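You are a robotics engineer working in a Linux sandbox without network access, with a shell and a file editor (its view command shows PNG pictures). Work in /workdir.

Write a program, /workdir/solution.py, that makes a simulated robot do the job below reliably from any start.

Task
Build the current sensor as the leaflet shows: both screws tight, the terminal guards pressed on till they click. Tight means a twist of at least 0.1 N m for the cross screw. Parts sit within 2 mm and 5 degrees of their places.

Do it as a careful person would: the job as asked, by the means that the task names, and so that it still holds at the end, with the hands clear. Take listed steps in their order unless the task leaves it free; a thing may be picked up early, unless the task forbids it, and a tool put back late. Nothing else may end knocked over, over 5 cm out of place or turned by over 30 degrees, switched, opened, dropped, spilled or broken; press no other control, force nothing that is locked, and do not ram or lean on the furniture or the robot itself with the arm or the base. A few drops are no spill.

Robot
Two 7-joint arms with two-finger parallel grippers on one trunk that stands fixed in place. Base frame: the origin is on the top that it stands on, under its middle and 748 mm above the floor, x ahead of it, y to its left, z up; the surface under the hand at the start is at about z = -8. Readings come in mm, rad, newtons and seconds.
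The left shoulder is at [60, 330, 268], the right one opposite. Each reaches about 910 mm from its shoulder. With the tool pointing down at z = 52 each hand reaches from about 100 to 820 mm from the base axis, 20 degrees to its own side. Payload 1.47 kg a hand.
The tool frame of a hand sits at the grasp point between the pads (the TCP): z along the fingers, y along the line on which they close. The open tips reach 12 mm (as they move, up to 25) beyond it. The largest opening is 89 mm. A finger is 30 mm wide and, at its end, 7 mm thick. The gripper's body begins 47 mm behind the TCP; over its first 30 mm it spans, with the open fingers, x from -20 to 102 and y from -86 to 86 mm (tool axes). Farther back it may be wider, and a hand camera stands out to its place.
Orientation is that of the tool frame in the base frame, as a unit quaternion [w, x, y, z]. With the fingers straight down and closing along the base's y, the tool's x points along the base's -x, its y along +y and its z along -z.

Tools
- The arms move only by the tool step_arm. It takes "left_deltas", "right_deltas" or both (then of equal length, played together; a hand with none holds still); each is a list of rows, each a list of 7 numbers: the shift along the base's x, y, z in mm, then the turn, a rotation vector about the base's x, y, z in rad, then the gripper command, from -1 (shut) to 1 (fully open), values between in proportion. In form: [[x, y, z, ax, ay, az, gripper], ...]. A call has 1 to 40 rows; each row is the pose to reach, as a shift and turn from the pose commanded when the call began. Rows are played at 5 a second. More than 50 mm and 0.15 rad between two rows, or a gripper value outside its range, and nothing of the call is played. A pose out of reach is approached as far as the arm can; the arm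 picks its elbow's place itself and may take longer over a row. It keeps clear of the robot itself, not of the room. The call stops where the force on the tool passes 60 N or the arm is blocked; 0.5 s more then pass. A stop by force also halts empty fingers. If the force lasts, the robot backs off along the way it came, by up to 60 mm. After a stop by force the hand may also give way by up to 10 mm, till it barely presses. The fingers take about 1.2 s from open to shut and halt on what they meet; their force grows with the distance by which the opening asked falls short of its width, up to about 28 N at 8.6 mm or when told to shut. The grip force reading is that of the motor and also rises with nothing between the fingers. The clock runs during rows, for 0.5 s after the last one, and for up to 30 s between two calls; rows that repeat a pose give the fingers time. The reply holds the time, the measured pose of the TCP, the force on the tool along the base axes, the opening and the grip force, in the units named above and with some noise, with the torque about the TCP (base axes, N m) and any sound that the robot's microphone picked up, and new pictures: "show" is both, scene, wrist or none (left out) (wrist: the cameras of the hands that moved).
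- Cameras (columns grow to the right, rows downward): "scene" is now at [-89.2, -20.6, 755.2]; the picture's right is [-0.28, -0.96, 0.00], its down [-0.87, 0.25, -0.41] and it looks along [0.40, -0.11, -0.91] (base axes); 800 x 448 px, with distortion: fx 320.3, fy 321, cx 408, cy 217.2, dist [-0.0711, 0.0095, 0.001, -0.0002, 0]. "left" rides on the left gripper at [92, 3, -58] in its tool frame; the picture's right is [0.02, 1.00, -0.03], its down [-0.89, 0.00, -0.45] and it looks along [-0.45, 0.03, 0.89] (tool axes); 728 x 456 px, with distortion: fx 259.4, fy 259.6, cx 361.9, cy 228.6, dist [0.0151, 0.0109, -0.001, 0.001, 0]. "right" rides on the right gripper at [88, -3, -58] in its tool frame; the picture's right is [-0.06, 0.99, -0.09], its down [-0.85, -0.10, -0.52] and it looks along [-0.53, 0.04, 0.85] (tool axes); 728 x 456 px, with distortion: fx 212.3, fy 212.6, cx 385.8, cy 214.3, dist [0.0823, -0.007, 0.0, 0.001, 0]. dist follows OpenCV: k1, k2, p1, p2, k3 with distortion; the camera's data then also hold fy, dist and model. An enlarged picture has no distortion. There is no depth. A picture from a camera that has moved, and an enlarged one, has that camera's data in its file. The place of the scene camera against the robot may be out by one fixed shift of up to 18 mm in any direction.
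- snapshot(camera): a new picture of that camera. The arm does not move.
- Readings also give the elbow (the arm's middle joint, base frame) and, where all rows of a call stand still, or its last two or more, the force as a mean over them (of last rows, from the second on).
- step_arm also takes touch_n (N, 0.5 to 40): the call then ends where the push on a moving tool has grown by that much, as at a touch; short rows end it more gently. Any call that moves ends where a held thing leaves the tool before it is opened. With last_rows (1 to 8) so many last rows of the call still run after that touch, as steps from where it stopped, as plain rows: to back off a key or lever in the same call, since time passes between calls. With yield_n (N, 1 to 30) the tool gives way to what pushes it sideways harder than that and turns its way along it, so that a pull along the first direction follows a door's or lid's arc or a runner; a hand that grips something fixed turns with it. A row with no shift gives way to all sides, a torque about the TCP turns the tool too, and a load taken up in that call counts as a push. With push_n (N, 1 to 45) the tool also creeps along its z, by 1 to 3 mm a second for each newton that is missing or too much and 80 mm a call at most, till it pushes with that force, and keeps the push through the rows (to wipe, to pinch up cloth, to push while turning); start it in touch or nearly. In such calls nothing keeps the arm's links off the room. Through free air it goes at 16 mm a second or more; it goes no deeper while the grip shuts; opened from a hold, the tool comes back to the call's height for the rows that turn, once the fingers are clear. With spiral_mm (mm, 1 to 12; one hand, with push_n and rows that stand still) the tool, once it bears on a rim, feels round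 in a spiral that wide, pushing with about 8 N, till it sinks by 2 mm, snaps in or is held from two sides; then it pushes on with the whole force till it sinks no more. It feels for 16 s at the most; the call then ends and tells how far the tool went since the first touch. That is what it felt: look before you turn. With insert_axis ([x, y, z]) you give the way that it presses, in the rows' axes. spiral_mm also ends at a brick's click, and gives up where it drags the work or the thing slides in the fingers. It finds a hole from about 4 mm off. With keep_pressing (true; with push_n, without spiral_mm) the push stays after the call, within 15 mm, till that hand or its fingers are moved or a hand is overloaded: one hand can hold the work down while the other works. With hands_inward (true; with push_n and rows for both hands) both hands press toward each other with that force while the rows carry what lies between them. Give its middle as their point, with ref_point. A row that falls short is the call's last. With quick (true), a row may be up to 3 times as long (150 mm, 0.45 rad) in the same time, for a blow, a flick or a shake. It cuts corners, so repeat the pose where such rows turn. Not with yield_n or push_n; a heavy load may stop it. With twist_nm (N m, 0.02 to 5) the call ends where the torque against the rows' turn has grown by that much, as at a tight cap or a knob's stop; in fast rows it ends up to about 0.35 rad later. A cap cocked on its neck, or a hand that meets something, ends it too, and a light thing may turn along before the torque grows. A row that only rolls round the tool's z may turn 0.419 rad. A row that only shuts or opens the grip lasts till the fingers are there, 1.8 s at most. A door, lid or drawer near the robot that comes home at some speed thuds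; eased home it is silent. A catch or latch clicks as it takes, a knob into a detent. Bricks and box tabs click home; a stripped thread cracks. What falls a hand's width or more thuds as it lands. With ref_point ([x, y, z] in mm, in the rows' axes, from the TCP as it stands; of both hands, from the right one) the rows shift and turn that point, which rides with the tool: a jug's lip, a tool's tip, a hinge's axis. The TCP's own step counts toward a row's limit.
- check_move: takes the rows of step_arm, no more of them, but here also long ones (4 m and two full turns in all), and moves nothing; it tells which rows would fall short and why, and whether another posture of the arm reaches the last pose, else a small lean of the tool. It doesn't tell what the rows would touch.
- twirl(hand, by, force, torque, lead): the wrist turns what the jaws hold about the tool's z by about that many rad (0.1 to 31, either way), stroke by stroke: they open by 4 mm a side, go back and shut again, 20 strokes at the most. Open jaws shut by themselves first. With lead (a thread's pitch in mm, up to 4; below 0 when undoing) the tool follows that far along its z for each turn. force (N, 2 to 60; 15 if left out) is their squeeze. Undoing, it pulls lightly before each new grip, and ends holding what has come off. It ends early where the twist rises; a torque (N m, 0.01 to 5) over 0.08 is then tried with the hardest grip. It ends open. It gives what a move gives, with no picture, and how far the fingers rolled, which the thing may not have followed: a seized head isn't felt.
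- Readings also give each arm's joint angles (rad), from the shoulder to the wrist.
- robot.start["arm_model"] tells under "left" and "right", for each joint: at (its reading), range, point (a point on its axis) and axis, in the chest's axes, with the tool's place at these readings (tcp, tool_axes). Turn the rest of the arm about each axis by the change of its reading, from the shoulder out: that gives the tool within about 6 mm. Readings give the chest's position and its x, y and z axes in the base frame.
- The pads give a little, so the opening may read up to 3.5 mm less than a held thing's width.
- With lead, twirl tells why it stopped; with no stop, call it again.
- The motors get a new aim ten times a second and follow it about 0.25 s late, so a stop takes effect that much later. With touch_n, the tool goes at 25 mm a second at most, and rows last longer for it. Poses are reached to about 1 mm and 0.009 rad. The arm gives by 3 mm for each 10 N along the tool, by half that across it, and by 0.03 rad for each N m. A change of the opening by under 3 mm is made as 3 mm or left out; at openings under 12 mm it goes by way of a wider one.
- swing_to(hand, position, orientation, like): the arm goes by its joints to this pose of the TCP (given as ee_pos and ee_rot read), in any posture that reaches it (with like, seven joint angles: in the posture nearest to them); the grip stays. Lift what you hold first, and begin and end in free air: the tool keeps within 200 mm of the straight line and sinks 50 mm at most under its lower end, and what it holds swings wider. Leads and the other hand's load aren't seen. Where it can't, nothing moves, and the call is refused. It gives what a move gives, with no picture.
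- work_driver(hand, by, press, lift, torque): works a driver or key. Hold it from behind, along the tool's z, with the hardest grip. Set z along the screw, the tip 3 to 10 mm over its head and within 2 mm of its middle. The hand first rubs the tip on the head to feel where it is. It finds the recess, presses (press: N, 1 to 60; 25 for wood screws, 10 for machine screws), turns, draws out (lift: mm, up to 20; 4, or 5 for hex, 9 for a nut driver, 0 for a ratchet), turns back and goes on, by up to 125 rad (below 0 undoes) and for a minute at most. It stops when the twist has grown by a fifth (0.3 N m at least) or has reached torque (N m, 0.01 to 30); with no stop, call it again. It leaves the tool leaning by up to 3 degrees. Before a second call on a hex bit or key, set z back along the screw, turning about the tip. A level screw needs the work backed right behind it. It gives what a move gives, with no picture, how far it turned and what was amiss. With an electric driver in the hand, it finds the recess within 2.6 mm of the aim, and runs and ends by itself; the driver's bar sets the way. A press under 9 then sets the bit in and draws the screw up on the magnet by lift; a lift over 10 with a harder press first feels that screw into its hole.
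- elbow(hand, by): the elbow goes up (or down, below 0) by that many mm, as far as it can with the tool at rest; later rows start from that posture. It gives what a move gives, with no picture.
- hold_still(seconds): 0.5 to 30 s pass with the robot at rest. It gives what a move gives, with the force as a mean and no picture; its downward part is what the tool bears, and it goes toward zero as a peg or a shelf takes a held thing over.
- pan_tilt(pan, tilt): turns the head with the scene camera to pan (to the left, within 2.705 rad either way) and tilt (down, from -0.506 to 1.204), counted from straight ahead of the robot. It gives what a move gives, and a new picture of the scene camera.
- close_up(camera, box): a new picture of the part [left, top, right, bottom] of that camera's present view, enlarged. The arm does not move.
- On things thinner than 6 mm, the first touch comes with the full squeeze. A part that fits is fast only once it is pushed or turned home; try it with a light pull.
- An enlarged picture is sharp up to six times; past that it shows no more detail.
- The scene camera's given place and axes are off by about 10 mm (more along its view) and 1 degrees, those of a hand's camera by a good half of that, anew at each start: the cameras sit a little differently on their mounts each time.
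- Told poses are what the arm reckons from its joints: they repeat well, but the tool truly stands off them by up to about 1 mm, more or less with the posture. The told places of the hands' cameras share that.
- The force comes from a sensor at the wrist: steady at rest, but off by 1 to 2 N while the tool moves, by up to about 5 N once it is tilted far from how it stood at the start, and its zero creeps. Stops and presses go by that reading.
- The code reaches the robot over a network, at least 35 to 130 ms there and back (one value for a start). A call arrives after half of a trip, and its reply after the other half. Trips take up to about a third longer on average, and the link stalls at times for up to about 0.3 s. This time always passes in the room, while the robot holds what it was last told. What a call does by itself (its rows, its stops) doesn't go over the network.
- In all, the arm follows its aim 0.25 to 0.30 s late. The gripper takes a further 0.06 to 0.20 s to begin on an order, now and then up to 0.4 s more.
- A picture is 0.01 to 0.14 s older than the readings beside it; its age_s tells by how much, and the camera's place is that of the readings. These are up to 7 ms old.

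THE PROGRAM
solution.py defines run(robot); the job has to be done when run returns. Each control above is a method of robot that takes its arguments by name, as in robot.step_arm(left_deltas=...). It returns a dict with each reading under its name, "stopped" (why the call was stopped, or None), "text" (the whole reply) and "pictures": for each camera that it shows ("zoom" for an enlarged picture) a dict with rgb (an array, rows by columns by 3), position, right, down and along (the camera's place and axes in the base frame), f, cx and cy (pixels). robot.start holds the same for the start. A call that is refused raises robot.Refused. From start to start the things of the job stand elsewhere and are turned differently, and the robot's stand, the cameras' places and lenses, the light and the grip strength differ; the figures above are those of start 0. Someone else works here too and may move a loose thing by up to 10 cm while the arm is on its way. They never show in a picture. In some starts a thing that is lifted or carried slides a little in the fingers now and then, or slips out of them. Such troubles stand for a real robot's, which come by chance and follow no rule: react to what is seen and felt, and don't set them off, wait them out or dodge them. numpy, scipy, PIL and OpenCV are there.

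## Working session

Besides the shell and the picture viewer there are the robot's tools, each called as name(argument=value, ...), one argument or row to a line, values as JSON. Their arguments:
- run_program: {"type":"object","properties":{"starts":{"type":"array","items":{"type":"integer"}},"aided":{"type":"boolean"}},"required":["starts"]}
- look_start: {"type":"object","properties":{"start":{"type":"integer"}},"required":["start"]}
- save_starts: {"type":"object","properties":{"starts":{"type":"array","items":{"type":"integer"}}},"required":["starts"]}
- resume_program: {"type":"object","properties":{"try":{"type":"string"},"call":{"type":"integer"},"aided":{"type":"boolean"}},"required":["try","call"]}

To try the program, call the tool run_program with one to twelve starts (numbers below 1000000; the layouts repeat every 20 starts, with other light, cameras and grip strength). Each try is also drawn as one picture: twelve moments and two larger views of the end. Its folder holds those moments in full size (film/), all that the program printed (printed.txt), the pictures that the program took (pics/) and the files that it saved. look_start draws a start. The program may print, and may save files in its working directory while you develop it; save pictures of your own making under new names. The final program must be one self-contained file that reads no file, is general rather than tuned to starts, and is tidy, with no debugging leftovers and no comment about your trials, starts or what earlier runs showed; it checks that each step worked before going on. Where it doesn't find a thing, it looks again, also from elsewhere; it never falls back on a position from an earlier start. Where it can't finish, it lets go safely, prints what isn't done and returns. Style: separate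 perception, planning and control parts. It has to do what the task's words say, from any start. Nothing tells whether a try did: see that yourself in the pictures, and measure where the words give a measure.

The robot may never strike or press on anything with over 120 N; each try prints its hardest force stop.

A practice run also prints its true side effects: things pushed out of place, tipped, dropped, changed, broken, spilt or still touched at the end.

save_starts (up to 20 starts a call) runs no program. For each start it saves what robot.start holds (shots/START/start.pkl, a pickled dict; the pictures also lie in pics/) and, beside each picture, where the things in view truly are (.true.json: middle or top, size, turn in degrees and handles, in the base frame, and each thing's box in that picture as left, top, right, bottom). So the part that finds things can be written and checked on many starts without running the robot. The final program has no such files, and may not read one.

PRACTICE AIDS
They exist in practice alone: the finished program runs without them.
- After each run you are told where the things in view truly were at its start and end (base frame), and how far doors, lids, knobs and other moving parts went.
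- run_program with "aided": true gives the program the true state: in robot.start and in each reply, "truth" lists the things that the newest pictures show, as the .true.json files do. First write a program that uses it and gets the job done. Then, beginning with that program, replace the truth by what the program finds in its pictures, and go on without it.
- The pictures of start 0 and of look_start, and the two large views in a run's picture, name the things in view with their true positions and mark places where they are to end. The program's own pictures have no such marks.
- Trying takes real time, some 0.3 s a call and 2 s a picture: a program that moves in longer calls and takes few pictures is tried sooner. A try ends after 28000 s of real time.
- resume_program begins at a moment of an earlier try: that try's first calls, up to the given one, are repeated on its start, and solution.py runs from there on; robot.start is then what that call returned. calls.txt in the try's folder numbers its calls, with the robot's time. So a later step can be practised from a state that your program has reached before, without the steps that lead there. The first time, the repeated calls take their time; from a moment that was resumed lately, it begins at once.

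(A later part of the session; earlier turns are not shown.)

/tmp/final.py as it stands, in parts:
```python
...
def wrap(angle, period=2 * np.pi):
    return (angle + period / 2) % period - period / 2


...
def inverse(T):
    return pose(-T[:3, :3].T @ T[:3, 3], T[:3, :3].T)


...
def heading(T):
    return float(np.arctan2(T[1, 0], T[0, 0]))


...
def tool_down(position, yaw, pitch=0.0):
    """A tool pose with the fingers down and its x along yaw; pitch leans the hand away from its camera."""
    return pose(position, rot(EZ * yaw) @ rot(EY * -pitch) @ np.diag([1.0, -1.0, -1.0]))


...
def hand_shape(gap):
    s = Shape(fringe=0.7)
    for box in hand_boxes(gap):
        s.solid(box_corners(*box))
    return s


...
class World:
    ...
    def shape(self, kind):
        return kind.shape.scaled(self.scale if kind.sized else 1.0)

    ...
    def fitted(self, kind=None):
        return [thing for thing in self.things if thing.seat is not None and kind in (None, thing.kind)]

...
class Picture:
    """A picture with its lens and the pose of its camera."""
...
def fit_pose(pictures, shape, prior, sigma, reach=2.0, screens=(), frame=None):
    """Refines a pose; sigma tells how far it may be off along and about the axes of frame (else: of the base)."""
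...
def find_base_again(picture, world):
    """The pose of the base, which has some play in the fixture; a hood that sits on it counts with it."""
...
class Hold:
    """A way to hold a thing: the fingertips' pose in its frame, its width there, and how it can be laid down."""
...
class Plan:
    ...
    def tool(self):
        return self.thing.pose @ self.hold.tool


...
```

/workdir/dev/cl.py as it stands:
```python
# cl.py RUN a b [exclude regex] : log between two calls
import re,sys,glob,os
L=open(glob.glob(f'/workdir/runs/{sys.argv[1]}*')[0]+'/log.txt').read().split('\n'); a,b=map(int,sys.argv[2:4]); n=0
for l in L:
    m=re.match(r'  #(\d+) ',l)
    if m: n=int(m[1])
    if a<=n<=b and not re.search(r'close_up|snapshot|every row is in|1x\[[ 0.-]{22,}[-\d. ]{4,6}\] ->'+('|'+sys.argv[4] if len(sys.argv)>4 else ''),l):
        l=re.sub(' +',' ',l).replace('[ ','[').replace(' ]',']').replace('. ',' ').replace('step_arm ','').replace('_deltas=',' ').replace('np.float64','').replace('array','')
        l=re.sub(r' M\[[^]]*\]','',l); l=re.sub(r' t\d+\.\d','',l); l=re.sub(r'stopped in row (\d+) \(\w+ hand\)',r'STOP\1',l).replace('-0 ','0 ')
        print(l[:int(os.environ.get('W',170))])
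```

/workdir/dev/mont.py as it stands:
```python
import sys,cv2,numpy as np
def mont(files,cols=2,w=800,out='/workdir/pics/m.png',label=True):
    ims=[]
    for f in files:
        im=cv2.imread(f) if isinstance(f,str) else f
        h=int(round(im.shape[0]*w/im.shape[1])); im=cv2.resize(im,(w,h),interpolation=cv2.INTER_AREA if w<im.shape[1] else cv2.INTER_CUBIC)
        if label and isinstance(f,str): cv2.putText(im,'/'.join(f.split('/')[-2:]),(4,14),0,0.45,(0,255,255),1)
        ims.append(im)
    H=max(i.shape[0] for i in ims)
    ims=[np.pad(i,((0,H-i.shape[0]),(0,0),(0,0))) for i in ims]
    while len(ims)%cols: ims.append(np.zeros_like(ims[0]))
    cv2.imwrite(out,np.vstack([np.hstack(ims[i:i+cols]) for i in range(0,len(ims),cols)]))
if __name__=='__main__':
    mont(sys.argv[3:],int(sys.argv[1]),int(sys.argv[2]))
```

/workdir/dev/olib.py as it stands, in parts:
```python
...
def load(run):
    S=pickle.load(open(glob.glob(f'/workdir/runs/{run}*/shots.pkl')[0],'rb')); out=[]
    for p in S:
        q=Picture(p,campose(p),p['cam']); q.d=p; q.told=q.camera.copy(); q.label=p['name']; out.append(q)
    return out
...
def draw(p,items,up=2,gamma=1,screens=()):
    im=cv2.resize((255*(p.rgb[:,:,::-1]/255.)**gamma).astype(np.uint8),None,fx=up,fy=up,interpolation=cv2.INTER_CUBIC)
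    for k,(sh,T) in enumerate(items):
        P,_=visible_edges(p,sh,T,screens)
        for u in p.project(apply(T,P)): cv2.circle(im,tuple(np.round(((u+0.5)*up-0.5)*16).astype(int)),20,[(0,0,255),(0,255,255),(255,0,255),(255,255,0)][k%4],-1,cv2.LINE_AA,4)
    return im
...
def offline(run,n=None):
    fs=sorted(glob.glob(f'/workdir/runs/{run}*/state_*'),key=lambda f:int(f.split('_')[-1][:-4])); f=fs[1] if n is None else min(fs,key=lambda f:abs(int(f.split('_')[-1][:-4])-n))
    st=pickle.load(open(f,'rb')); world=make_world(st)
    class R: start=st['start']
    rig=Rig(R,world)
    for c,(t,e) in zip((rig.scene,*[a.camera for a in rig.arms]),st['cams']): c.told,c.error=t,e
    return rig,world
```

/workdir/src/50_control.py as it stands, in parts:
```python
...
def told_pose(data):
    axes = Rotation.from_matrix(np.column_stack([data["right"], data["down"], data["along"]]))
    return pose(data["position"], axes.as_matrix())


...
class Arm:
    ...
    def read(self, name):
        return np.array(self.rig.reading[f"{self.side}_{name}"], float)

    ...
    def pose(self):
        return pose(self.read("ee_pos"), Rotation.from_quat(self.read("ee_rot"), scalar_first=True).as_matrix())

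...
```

```bash
cd /workdir && cat runs/033_start124/pics/1339_zoom.json | head -c 600; echo; cat > dev/t20.py <<'EOF'
exec(open('/workdir/dev/olib.py').read())
import json
R='/workdir/runs/033_start124/'
F=sorted(glob.glob(R+'pics/*.png'),key=lambda f:int(f.split('/')[-1].split('_')[0]))
def pic(f,cam):
    d=json.load(open(f[:-3]+'json')); d['rgb']=cv2.imread(f)[:,:,::-1].copy()
    return Picture(d,told_pose(d)@cam.error,cam.name)
ims=[]
for state,idx,k in ((1290,[91,92,93,94,95],1),(1437,[138,139,140,141,142],0)):
    rig,world=offline('033_start124',state); cam=rig.arms[k].camera; print('scale',world.scale)
    seat=STAGES[-1].seat(1,world.scale)
    for i in idx:
        p=pic(F[i],cam); tool=p.camera@inverse(cam.mount); p.screens=[(hand_shape(13),tool)]
        g=world.shape(GUARD); G=tool@inverse(Hold(tool_down((0,0,GUARD_HEIGHT*world.scale-4),0),13.7).tool)
        fg=fit_pose([p],g,G,(2,0.5,2,0.005,0.03,0.01),2.0,frame=tool@pose((0,0,20)))
        p.screens.append((g,fg.pose))
        scr=[t.screen for t in world.fitted()]
        fb=fit_pose([p],world.base.shape,world.base.pose,(2,2,0.3,.002,.002,.02),1.5,scr)
        hood=world.fitted(HOOD)[0]; fh=fit_pose([p],hood.shape,hood.pose,(2,2,0.3,.002,.002,.02),1.5)
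        fj=find_base_again(p,world)
        f=lambda T:np.r_[(inverse(world.base.pose)@T)[:3,3],1e3*wrap(heading(inverse(world.base.pose)@T),np.pi)]
        print(F[i][-13:],'guard',round(fg.support,2),f(fg.pose)-[0,seat[1,3],seat[2,3],0],'base',round(fb.support,2),f(fb.pose),'hood',round(fh.support,2),f(fh.pose)-[0,0,hood.seat[2,3],0],'joint',f(fj.pose))
        p.screens.pop()
        if i in idx[-2:]: ims.append(draw(p,[(g,fg.pose),(world.base.shape,fb.pose),(hood.shape,fh.pose)],2,0.6,[(g,fg.pose)]*0+scr))
mont(ims,2,900)
EOF
python3 dev/t20.py
```

```text
{"position": [419.2, 28.0, 129.8], "right": [0.9918, -0.1163, -0.0539], "down": [-0.0738, -0.8617, 0.502], "along": [-0.1049, -0.4939, -0.8632], "f": 366.5, "cx": 553.0, "cy": 230.0, "age_s": 0.09}
scale 1.0411318485410939
1332_zoom.png guard 0.71 [ 1.92  0.93 39.98 11.73] base 0.5 [ 0.03  0.33  0.01 14.01] hood 0.85 [-0.32  0.28 -0.15  2.01] joint [-0.42  0.38 -0.04  2.63]
1333_zoom.png guard 0.75 [ 0.42  0.39 36.9  -0.57] base 0.54 [0.06 0.74 0.08 1.86] hood 0.77 [-0.51  0.32 -0.11  1.68] joint [-0.31  0.46 -0.01  4.39]
1338_zoom.png guard 0.71 [2.08 0.07 6.32 3.42] base 0.36 [0.35 0.22 0.02 7.14] hood 0.83 [-0.22  0.17 -0.44  1.54] joint [-0.2   0.15 -0.45  1.33]
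1339_zoom.png guard 0.63 [1.   0.19 6.89 4.19] base 0.53 [0.05 0.54 0.12 2.08] hood 0.75 [-0.26  0.15 -0.39  1.71] joint [-0.07  0.26 -0.28  3.04]
1345_zoom.png guard 0.75 [ 2.31 -0.05 -2.86  6.22] base 0.55 [ -1.54  -1.61  -0.08 -14.1 ] hood 0.82 [-0.17  0.05 -0.42  1.27] joint [-0.23  0.07 -0.41  1.14]
scale 1.0411318485410939
1479_zoom.png guard 0.73 [-1.   -0.66 40.26 -3.93] base 0.43 [ 0.08 -0.86  0.06  1.32] hood 0.75 [ 1.24 -1.06  0.2  -1.32] joint [-0.1  -1.04  0.25 -1.86]
1480_zoom.png guard 0.8 [ 0.21 -0.58 39.62 -5.47] base 0.42 [ 0.75  0.02 -0.14 -5.38] hood 0.6 [ 0.11 -0.99  0.29 -2.2 ] joint [ 0.92 -1.02  0.32 -2.15]
1484_zoom.png guard 0.77 [-1.69 -0.75  6.5  -3.78] base 0.52 [-0.39 -0.71  0.   -3.94] hood 0.77 [ 1.45 -1.31 -0.06 -1.3 ] joint [ 0.19 -1.28 -0.04 -1.69]
1485_zoom.png guard 0.71 [-1.15 -0.61  7.32 -2.92] base 0.57 [-0.34 -0.55 -0.05 -1.19] hood 0.58 [-0.03 -1.23 -0.06 -1.93] joint [-0.56 -1.21 -0.05 -2.04]
1491_zoom.png guard 0.76 [-0.78 -0.18 -0.08 -3.85] base 0.42 [ -0.93  -0.08   0.   -11.68] hood 0.69 [ 0.36 -1.35  0.08 -1.6 ] joint [ 0.33 -1.35  0.08 -1.65]
```

View /workdir/pics/m.png

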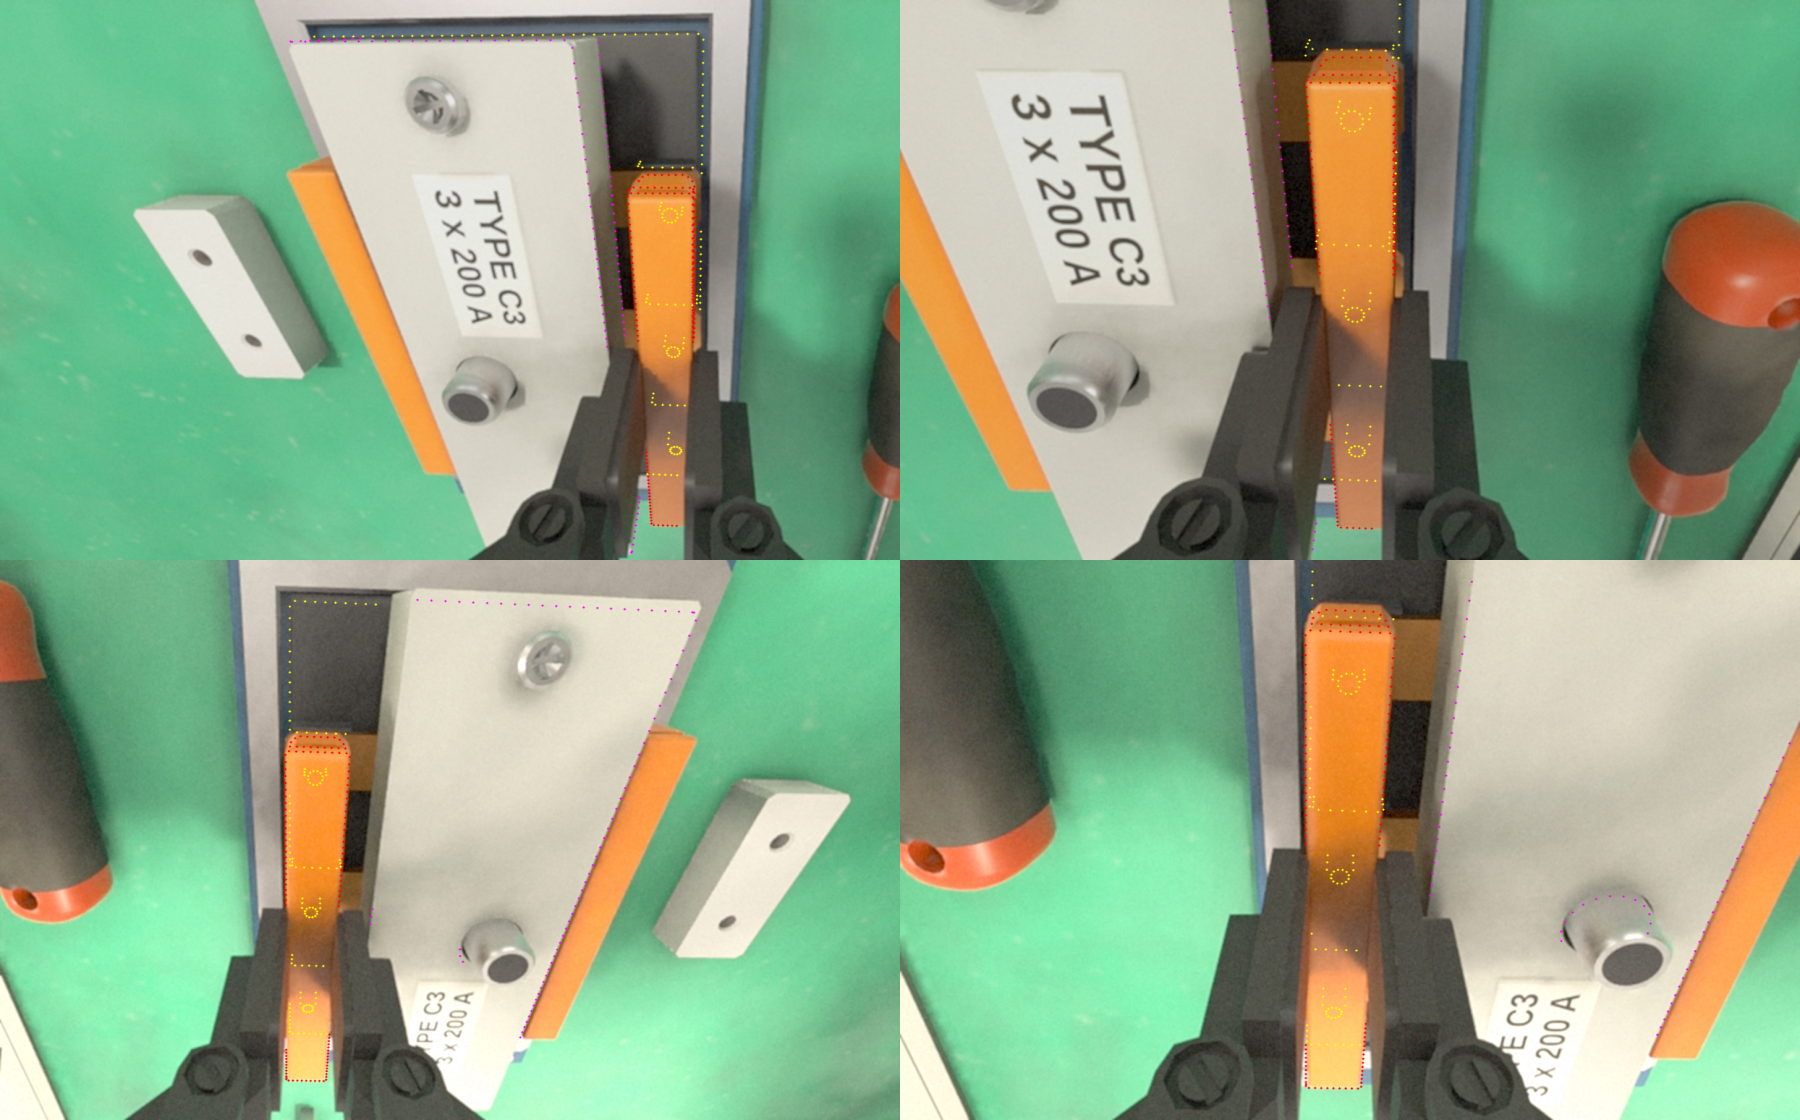

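```bash
cd /workdir && grep -n "close_up\|snapshot" runs/033_start124/log.txt | awk '{n++; print n, $2}' | grep -E "#(1247|1250|1253|1257|1332|1335|1339|1360|1363|1366|1370)$" | tr '\n' ' '; F=($(ls runs/033_start124/pics/*.png | sort -V)); I=($(grep -n "close_up\|snapshot" runs/033_start124/log.txt | awk '{n++; print n, $2}' | grep -E "#(1250|1257|1335|1339|1363|1370)$" | cut -d' ' -f1)); python3 dev/mont.py 2 800 $(for i in ${I[@]}; do echo ${F[$i]}; done)
```

```text
87 #1247 88 #1250 89 #1253 90 #1257 125 #1332 126 #1335 127 #1339 129 #1360 130 #1363 131 #1366 132 #1370 
```

View /workdir/pics/m.png

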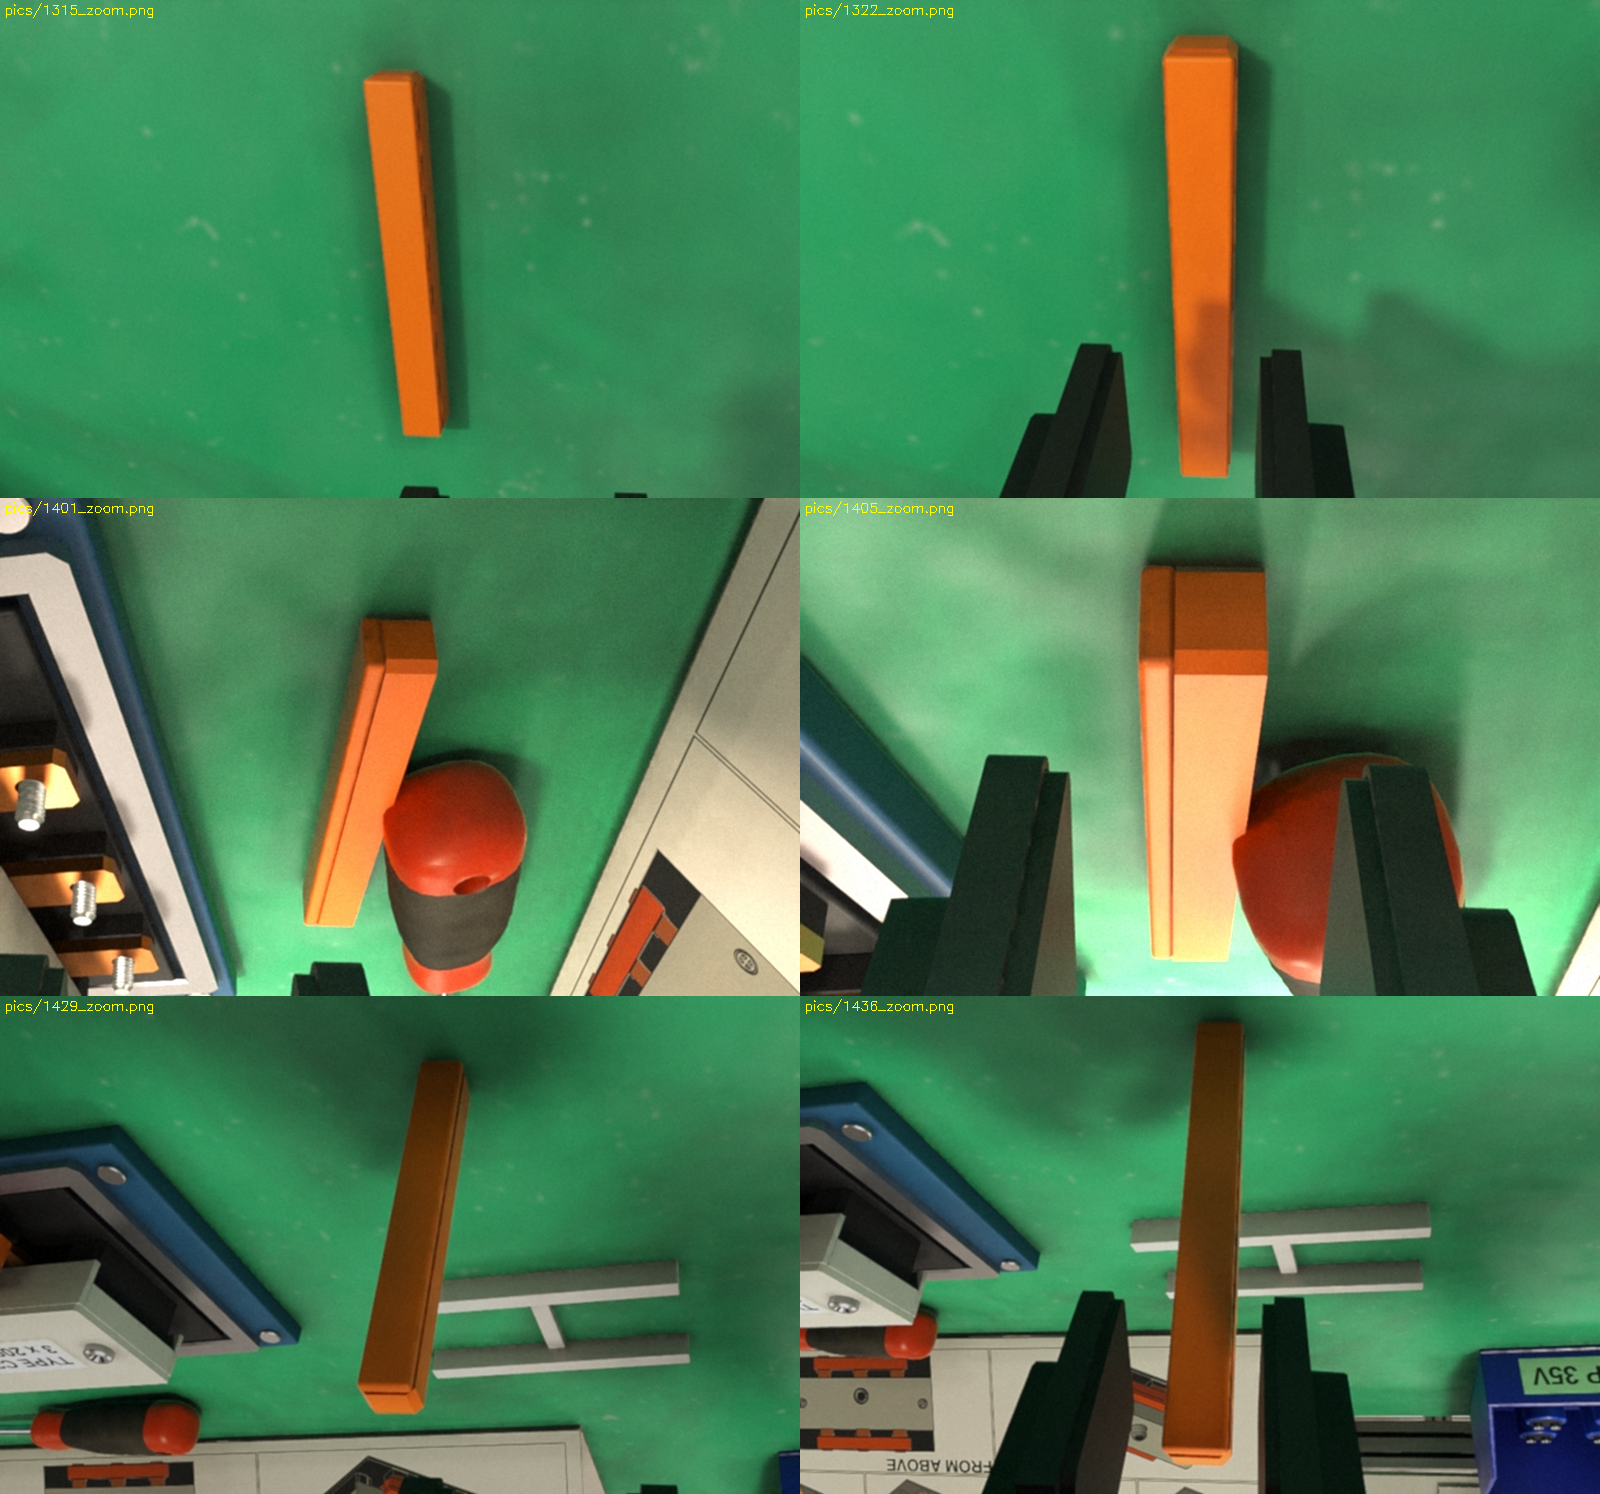

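```bash
cd /workdir && W=150 python3 dev/cl.py 030_start124 340 436 close_up | cut -c1-150 | grep -v "touch_n=5.0 -> .*g[0-9.]* $" | head -70
```

```text
anyhow (0.71, (2.44), ([519.02, 243.35, -6.16]), 0) (0.72, (2.39), ([519.02, 243.35, -6.16]), 0)
look bar 0.71 [519.02 243.35 -6.16] [-2.19 -2.73 0.89] 0 views 3
plan left 2.5 hold [-35.4 0 23.99] [0 0 -1.] open 10 to [360.04 -95.49 14.17] [0 0 1.] 16
 #342 left 5x[3 42 -74 0 0 0 -0.42] -> [553.0, 238.7, 51.7] F[-0.2, -0.2, -0.3] g26.3 
check 0.92 [0.15 0 0.]
at grasp [-0.24 0.33 -1.07]
 #349 left 2x[0 0 0 0 0 0 -1.] -> [554.7, 238.3, 18.8] F[0.4, 0.0, 1.3] g16.0 
 #350 left 4x[0 0 30 0 0 0 -1.] -> [554.1, 238.5, 48.6] F[-0.4, 0.1, -0.7] g16.0 
 #352 left 26x[-230 -331 30 0 0 -3.11 -1.] -> [323.9, -92.9, 77.8] F[-0.3, 0.2, -0.3] g15.7 
held 0.91 [0.33 -0.15 -0.12] [0 8 2.] at [36.16 -0.15 24.91]
base 0.73 [-1.51 -0.12 0.44] -2
held 0.87 [0.05 0.2 -0.08] [0 7 1.] at [36.21 0.05 24.83]
base 0.75 [-0.07 -0.26 -0.05] 0
 #364 left 1x[-1 0 -17 0 0 0 -1.] touch_n=5.0 -> [323.2, -92.9, 52.1] F[-0.7, 0.3, -0.8] g15.7 STOP1: TOUCH
crept True [-0.56 0.53 -12.25]
 #365 left 1x[0 0 9 0 0 0 -1.] -> [323.2, -92.8, 61.2] F[-0.2, 0.5, -0.9] g15.7 
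held 0.88 [-0.33 -0.31 -0.35] [0 4 -2.] at [35.88 -0.26 24.48]
base 0.76 [0 0.1 0.16] 2
 #372 left 1x[0 0 -16 0 0 0 -1.] touch_n=5.0 -> [322.7, -92.8, 42.1] F[-0.4, -0.1, -0.2] g15.7 STOP1: TOUCH
crept True [0.42 0.17 -2.31]
 #373 left 2x[0 0 19 0 0 0 -1.] -> [323.4, -92.0, 61.5] F[-0.2, -0.2, -0.9] g15.7 
held 0.89 [-0.04 0.38 0.02] [0 0 0.] at [35.84 0.11 24.51]
base 0.76 [-0.06 -0.06 -0.09] 0
 #380 left 1x[0 0 -16 0 0 0 -1.] touch_n=5.0 -> [323.2, -93.5, 52.3] F[-0.6, 1.1, 0.3] g15.7 STOP1: TOUCH
crept True [-0.05 1.17 -12.57]
 #381 left 1x[0 0 9 0 0 0 -1.] -> [323.0, -93.5, 61.8] F[-0.4, 0.0, -1.1] g15.7 
held 0.9 [0.26 -0.01 -0.6] [0 5 -1.] at [36.1 0.11 23.91]
base 0.75 [0.12 -0.09 0.19] 0
 #387 left 1x[0 0 -4 0 0 0 -1.] touch_n=5.0 -> [323.2, -91.7, 57.0] F[-0.3, 0.3, 0.4] g15.7 STOP1: TOUCH
crept True [-0.09 -0.65 -17.49]
 #388 left 1x[0 0 4 0 0 0 -1.] -> [323.3, -91.8, 60.8] F[-0.5, 0.4, -0.8] g15.7 
held 0.92 [-0.19 -0.2 0.3] [0 0 -1.] at [35.91 -0.09 24.21]
base 0.75 [-0.14 -0.07 -0.21] 0
 #395 left 1x[0 0 -15 0 0 0 -1.] touch_n=5.0 -> [323.8, -92.4, 53.3] F[0.2, -0.3, -0.1] g15.7 STOP1: TOUCH
crept True [-0.62 -0.22 -13.69]
 #396 left 1x[0 0 8 0 0 0 -1.] -> [323.8, -92.3, 61.1] F[0.0, 0.0, -0.9] g15.7 
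held 0.89 [0.28 -0.08 -0.2] [0 3 -2.] at [36.2 -0.17 24.]
base 0.76 [0.18 0.19 0.29] -1
 #403 left 1x[-1 0 -17 0 0 0 -1.] touch_n=5.0 -> [322.2, -92.8, 42.8] F[-0.3, -0.3, -0.6] g15.7 STOP1: TOUCH
crept True [0.93 0.39 -2.97]
 #404 left 2x[0 0 19 0 0 0 -1.] -> [322.0, -92.3, 61.6] F[-0.2, -0.2, -0.1] g15.7 
held 0.92 [-0.32 -0.02 -0.32] [0 2 1.] at [35.88 -0.19 23.69]
base 0.72 [-0.27 -0.06 0.06] -2
 #411 left 1x[0 0 -15 0 0 0 -1.] touch_n=5.0 -> [324.6, -93.7, 52.4] F[0.0, 0.5, 0.3] g15.7 STOP1: TOUCH
crept True [-1.46 1.25 -12.77]
 #412 left 1x[0 0 9 0 0 0 -1.] -> [324.5, -93.4, 61.2] F[0.0, 0.1, -0.6] g15.7 
held 0.92 [0.55 -0.06 -0.02] [0 4 -0.] at [36.43 -0.25 23.67]
base 0.72 [0.23 -0.12 -0.24] 0
 #418 left 1x[-1 -1 -3 0 0 0 -1.] touch_n=5.0 -> [322.8, -91.3, 56.5] F[-0.1, 0.2, 0.2] g15.7 STOP1: TOUCH
crept True [0.11 -1.26 -16.97]
 #419 left 1x[0 0 5 0 0 0 -1.] -> [322.4, -90.7, 61.6] F[0.1, -0.1, -0.8] g15.7 
held 0.92 [-0.31 -0.13 0.02] [0 2 -0.] at [36.12 -0.38 23.69]
base 0.74 [-0.2 0.15 0.1] 0
 #426 left 1x[-1 0 -18 0 0.01 -0.01 -1.] touch_n=5.0 -> [323.7, -91.7, 42.4] F[-0.6, 0.2, 0.9] g15.7 STOP1: TOUCH
crept True [-0.65 -0.87 -2.71]
 #427 left 2x[0 0 19 0 0 0 -1.] -> [323.3, -91.4, 61.5] F[-0.1, 0.3, -0.5] g15.7 
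held 0.89 [0.05 0.24 -0.1] [0 2 3.] at [36.17 -0.14 23.59]
base 0.73 [0.39 0.45 -0.12] 1
 #434 left 1x[0 0 -15 0 0 0 -1.] touch_n=5.0 -> [323.1, -93.0, 42.8] F[-0.4, 0.2, 0.4] g15.7 STOP1: TOUCH
crept True [0.38 0.96 -3.26]
 #435 left 2x[0 0 18 0 0 0 -1.] -> [322.8, -92.2, 60.3] F[-0.3, 0.2, -0.6] g15.7 
TROUBLE Trouble('the bar does not go in') ['fit_part', 'put_in', 'insert'] call 435
```

```bash
cd /workdir && for r in 030_start128 030_start131 030_start126; do echo "== $r"; awk '/^===== /{on=($2=="bar"||$2=="terminal")} on && /^(=====|plan |held|crept|TROUBLE|seated)/' runs/$r/log.txt | sed 's/  */ /g; s/\[ /[/g' | cut -c1-110 | head -75; done
```

```text
== 030_start128
===== bar call 247 real 277
plan left 0.9 hold [-34.3 0. 23.98] [0. 0. -1.] open 10 to [359.7 90.15 13.73] [0. 0. 1.] 8
held 0.97 [0.05 0.15 0.21] [-0. -2. -1.] at [34.31 0.15 24.32]
held 0.96 [-0.08 -0.16 0.15] [-0. -3. -1.] at [34.23 -0.01 24.47]
crept True [-0.24 0.56 -12.54]
held 0.94 [0.07 -0.09 -0.08] [-0. 1. -2.] at [34.3 -0.11 24.38]
crept True [0.37 0.05 -0.49]
held 0.88 [0.13 0.17 -0.26] [-0. 7. 1.] at [34.43 0.06 24.12]
seated 0.97 [-0.5 -0.22 0.27] [0. -0. -0.]
===== bar call 298 real 333
plan left 3.4 hold [50.44 0. 23.98] [0. 0. -1.] open 10 to [359.12 132.08 13.55] [0. 0. 1.] 7
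held 0.92 [0.36 0.74 1.03] [-1. -10. 10.] at [51.35 0.74 24.37]
held 0.93 [-0.04 -0.08 -0.13] [-1. 3. 1.] at [51.31 0.65 24.24]
crept True [0.53 0.61 -3.16]
held 0.93 [-0.05 -0.14 -0.03] [-0. -0. -4.] at [51.27 0.51 24.21]
crept True [0.41 -0.28 -2.49]
held 0.94 [-0.09 -0.13 -0.38] [-0. 3. -1.] at [51.17 0.39 23.83]
crept True [-0.66 0.95 -12.17]
held 0.95 [0.15 -0.48 -4.8 ] [0. 102. -7.] at [51.33 -0.09 19.04]
crept True [-0.67 -1.44 -15.92]
held 0.95 [0.01 0.49 -0.24] [-0. 6. 0.] at [51.33 0.4 18.79]
crept True [-1.15 -0.1 -11.98]
held 0.95 [-0.15 -0.02 -0.22] [-0. 2. 2.] at [51.18 0.37 18.57]
crept True [0.89 0.09 -2.75]
held 0.94 [0.04 -0.08 -0.55] [-0. 10. -0.] at [51.22 0.29 18.02]
crept True [-0.6 1.3 -16.08]
held 0.88 [-0.3 0.07 -0.93] [-0. 18. 0.] at [50.92 0.36 17.09]
crept True [0.95 -0.26 -3.18]
held 0.95 [0.11 0.12 -0.9 ] [-0. 15. 1.] at [51.04 0.49 16.19]
crept True [-0.73 -0.67 -3.17]
held 0.93 [-0.26 -0.19 -0.33] [-0. 8. 0.] at [50.77 0.29 15.86]
crept True [0.3 2.14 -15.27]
TROUBLE Trouble('the bar does not go in') ['fit_part', 'put_in', 'insert'] call 404
===== bar call 411 real 455
plan left 2.6 hold [-34.3 0. 23.98] [0. 0. -1.] open 10 to [357.4 132.39 13.74] [0. 0. 1.] 16
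held 0.96 [0.13 0.04 -0.21] [-0. -0. 1.] at [34.4 0.04 24.73]
held 0.94 [-0.04 0.25 -0.29] [-0. -0. -1.] at [34.36 0.29 24.44]
crept True [-0.55 0.2 -0.18]
held 0.9 [0.09 -0.09 -0.06] [0. -0. -0.] at [34.45 0.2 24.38]
seated 0.94 [0.2 -0.39 0.23] [0. -0. -0.]
===== bar call 454 real 507
plan left 2.7 hold [-34.3 0. 23.98] [0. 0. -1.] open 10 to [360.47 47.62 13.81] [0. 0. 1.] 8
held 0.97 [-0.21 0.28 0.02] [0. 7. 2.] at [34.25 0.28 24.45]
held 0.93 [0.25 -0.26 0.16] [0. 1. -1.] at [34.5 0.03 24.61]
crept True [0.66 0.21 -2.63]
held 0.95 [-0.09 0.08 -0.28] [0. 2. -0.] at [34.41 0.1 24.33]
crept True [0.78 0.28 -2.98]
held 0.95 [0.26 0.06 -0.23] [0. 1. 0.] at [34.68 0.16 24.11]
crept True [-0.23 1.1 -12.13]
held 0.96 [-0.28 0.03 0.07] [0. 0. -1.] at [34.39 0.19 24.18]
crept True [-0.03 -1.07 -16.23]
held 0.96 [0.1 -0.09 -0.09] [0. 1. -0.] at [34.49 0.1 24.09]
crept True [-0.23 -0.38 -2.59]
held 0.94 [0.02 -0.11 -0.25] [0. 9. -1.] at [34.52 -0.01 23.83]
crept True [0.61 -0.04 -2.92]
held 0.96 [0.07 0.05 0.01] [-0. 2. -0.] at [34.59 0.04 23.85]
crept True [-0.46 0.69 -12.14]
held 0.95 [-0.21 0.2 -0.16] [-0. 1. 0.] at [34.38 0.24 23.69]
crept True [0.68 -1.15 -16.05]
held 0.95 [0. -0. -0.27] [-0. 0. -0.] at [34.38 0.24 23.41]
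crept True [-1.44 -1.36 -15.94]
held 0.94 [-0.1 0. -0.4] [0. 11. -0.] at [34.28 0.24 23.01]
crept True [1.99 1.32 -12.4 ]
TROUBLE Trouble('the bar does not go in') ['fit_part', 'put_in', 'insert'] call 564
===== bar call 571 real 639
plan left 2.3 hold [-34.3 0. 23.98] [0. 0. -1.] open 10 to [360.67 48.04 14.05] [0. 0. 1.] 10
held 0.97 [-0.37 0.36 0.31] [0. 1. 3.] at [34.74 0.36 24.57]
held 0.97 [0.07 0.13 0.18] [0. -2. -0.] at [34.81 0.49 24.76]
crept True [-0.26 0.16 -2.5 ]
held 0.95 [-0.05 -0.11 -0.87] [-0. 22. -2.] at [34.76 0.38 23.89]
crept True [0.62 0.35 -2.8 ]
held 0.94 [-0.01 -0.18 -0.36] [0. 4. -0.] at [34.75 0.2 23.53]
crept True [-0.72 0.53 -3.04]
held 0.95 [-0.03 -0. -0.16] [0. -1. -0.] at [34.72 0.2 23.37]
crept True [-0.44 -0.56 -3.2 ]
== 030_start131
===== bar call 347 real 366
plan left 4.7 hold [34.03 0. 23.98] [0. 0. -1.] open 10 to [351.35 97.49 13.48] [0. 0. 1.] 16
held 0.92 [0.09 0.29 0.44] [0. 8. 0.] at [34.02 0.29 24.62]
held 0.92 [0.26 -0.08 0.16] [0. -0. 0.] at [34.28 0.21 24.78]
crept True [0.02 0.34 -0.2 ]
held 0.84 [-0.19 0.17 -0.13] [-0. 1. 1.] at [34.09 0.38 24.65]
seated 0.93 [-0.17 -0.46 0.11] [-0. 0. 0.]
===== bar call 390 real 421
plan left 3.3 hold [34.03 0. 23.98] [0. 0. -1.] open 10 to [347.48 139.38 13.51] [0. 0. 1.] 16
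held 0.93 [0.32 -0.15 1.8 ] [0. -43. -1.] at [34.1 -0.15 26.51]
held 0.95 [-0.01 0.18 0.46] [-0. -9. 2.] at [34.1 0.03 26.97]
crept True [-0.13 0.32 -0.4 ]
held 0.86 [-0.23 -0.13 -0.85] [-0. 24. -2.] at [33.86 -0.11 26.12]
seated 0.95 [-0.37 0.01 0.11] [-0. -0. 0.]
===== bar call 435 real 475
plan left 4.3 hold [-42.04 0. 23.98] [0. 0. -1.] open 10 to [355.77 55.75 13.66] [0. 0. 1.] 14
held 0.97 [0.07 0.18 0.5 ] [0. -0. 3.] at [42.82 0.18 24.99]
held 0.96 [0.16 0.1 -0.17] [0. 0. -0.] at [42.98 0.28 24.82]
crept True [-0.41 -0.22 -2.43]
held 0.94 [-0.08 -0.09 -0.04] [0. -2. -1.] at [42.91 0.19 24.78]
crept True [-0.28 0.22 -0.46]
held 0.89 [-0.03 -0.1 0.26] [0. 0. -1.] at [42.88 0.09 25.04]
seated 0.95 [0.27 -0.33 0.3 ] [0. 0. 0.]
===== terminal guard call 996 real 1734
plan left 1.7 hold [0. 0. 34.19] [0. 0. -1.] open 10 to [310.52 98.5 23.83] [0. 0. 1.] 8
held 0.75 [-0.5 -0.05 0.21] [0. -13. 4.] at [-0.09 -0.05 34.99]
held 0.73 [0.04 -0.39 0.23] [1. -3. -0.] at [-0.05 -0.44 35.21]
crept True [0.05 -0.62 0.58]
held 0.79 [-0.68 0.02 1.63] [-0. -21. -2.] at [-0.73 -0.42 36.84]
===== terminal guard call 1045 real 1805
plan left 3.4 hold [0. 0. 34.19] [0. 0. -1.] open 10 to [392.82 102.3 24.72] [0. 0. 1.] 16
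held 0.77 [-0.34 -0.44 0.26] [0. -4. 2.] at [-0.1 -0.44 34.14]
held 0.74 [-0.16 0.33 0.36] [0. 0. -1.] at [-0.26 -0.11 34.51]
crept True [0.17 0.33 -0.67]
held 0.75 [-0.15 -0.18 0.31] [0. -3. -1.] at [-0.42 -0.29 34.82]
== 030_start126
===== bar call 208 real 238
plan left 4.1 hold [-34.27 0. 23.98] [0. 0. -1.] open 10 to [356.86 180.17 16.19] [0. 0. 1.] 15
held 0.9 [-0.19 -0.04 0.65] [-0. 7. 1.] at [33.78 -0.04 25.12]
held 0.91 [0.13 0.03 0.03] [-0. 1. -1.] at [33.91 -0.02 25.14]
crept True [-0.11 -0.01 -0.26]
held 0.88 [-0.2 0.04 -0.08] [-0. 3. -0.] at [33.71 0.02 25.06]
seated 0.94 [-0.66 -0.05 0.08] [-0. -0. 0.]
===== bar call 254 real 300
plan left 3.3 hold [-34.27 0. 23.98] [0. 0. -1.] open 10 to [355.51 222.93 16.43] [0. 0. 1.] 14
held 0.95 [-0.18 -0.17 0.4 ] [-0. -1. -3.] at [34.4 -0.17 25.25]
held 0.93 [-0.03 0.15 -0.1 ] [-0. -3. 0.] at [34.37 -0.01 25.15]
crept True [-0.27 0.09 -0.47]
held 0.9 [0.21 -0.23 -0.39] [0. 12. -1.] at [34.58 -0.25 24.75]
seated 0.96 [-0.41 0.21 0.04] [-0. 0. 0.]
===== bar call 297 real 353
TROUBLE Lost('the bar lies where no hand gets at it') ['fit_part', 'fetch'] call 359
===== bar call 359 real 430
TROUBLE Lost('the bar lies where no hand gets at it') ['fit_part', 'fetch'] call 579
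===== bar call 579 real 686
TROUBLE Trouble('no bar is to be seen') ['fit_part', 'fetch', 'locate'] call 722
===== bar call 722 real 819
TROUBLE Lost('the bar lies where no hand gets at it') ['fit_part', 'fetch'] call 807
===== bar call 807 real 941
TROUBLE Lost('the bar lies where no hand gets at it') ['fit_part', 'fetch'] call 1022
===== bar call 1022 real 1190
TROUBLE Trouble('no bar is to be seen') ['fit_part', 'fetch', 'locate'] call 1171
===== bar call 1171 real 1322
TROUBLE Lost('the bar lies where no hand gets at it') ['fit_part', 'fetch'] call 1254
===== bar call 1254 real 1423
TROUBLE Lost('the bar lies where no hand gets at it') ['fit_part', 'fetch'] call 1337
===== bar call 1337 real 1524
TROUBLE Trouble('no bar is to be seen') ['fit_part', 'fetch', 'locate'] call 1527
===== bar call 1527 real 1768
TROUBLE Lost('the bar lies where no hand gets at it') ['fit_part', 'fetch'] call 1610
===== bar call 1610 real 1887
TROUBLE Lost('the bar lies where no hand gets at it') ['fit_part', 'fetch'] call 1823
===== bar call 1823 real 2152
TROUBLE Lost('the bar lies where no hand gets at it') ['fit_part', 'fetch'] call 2062
```

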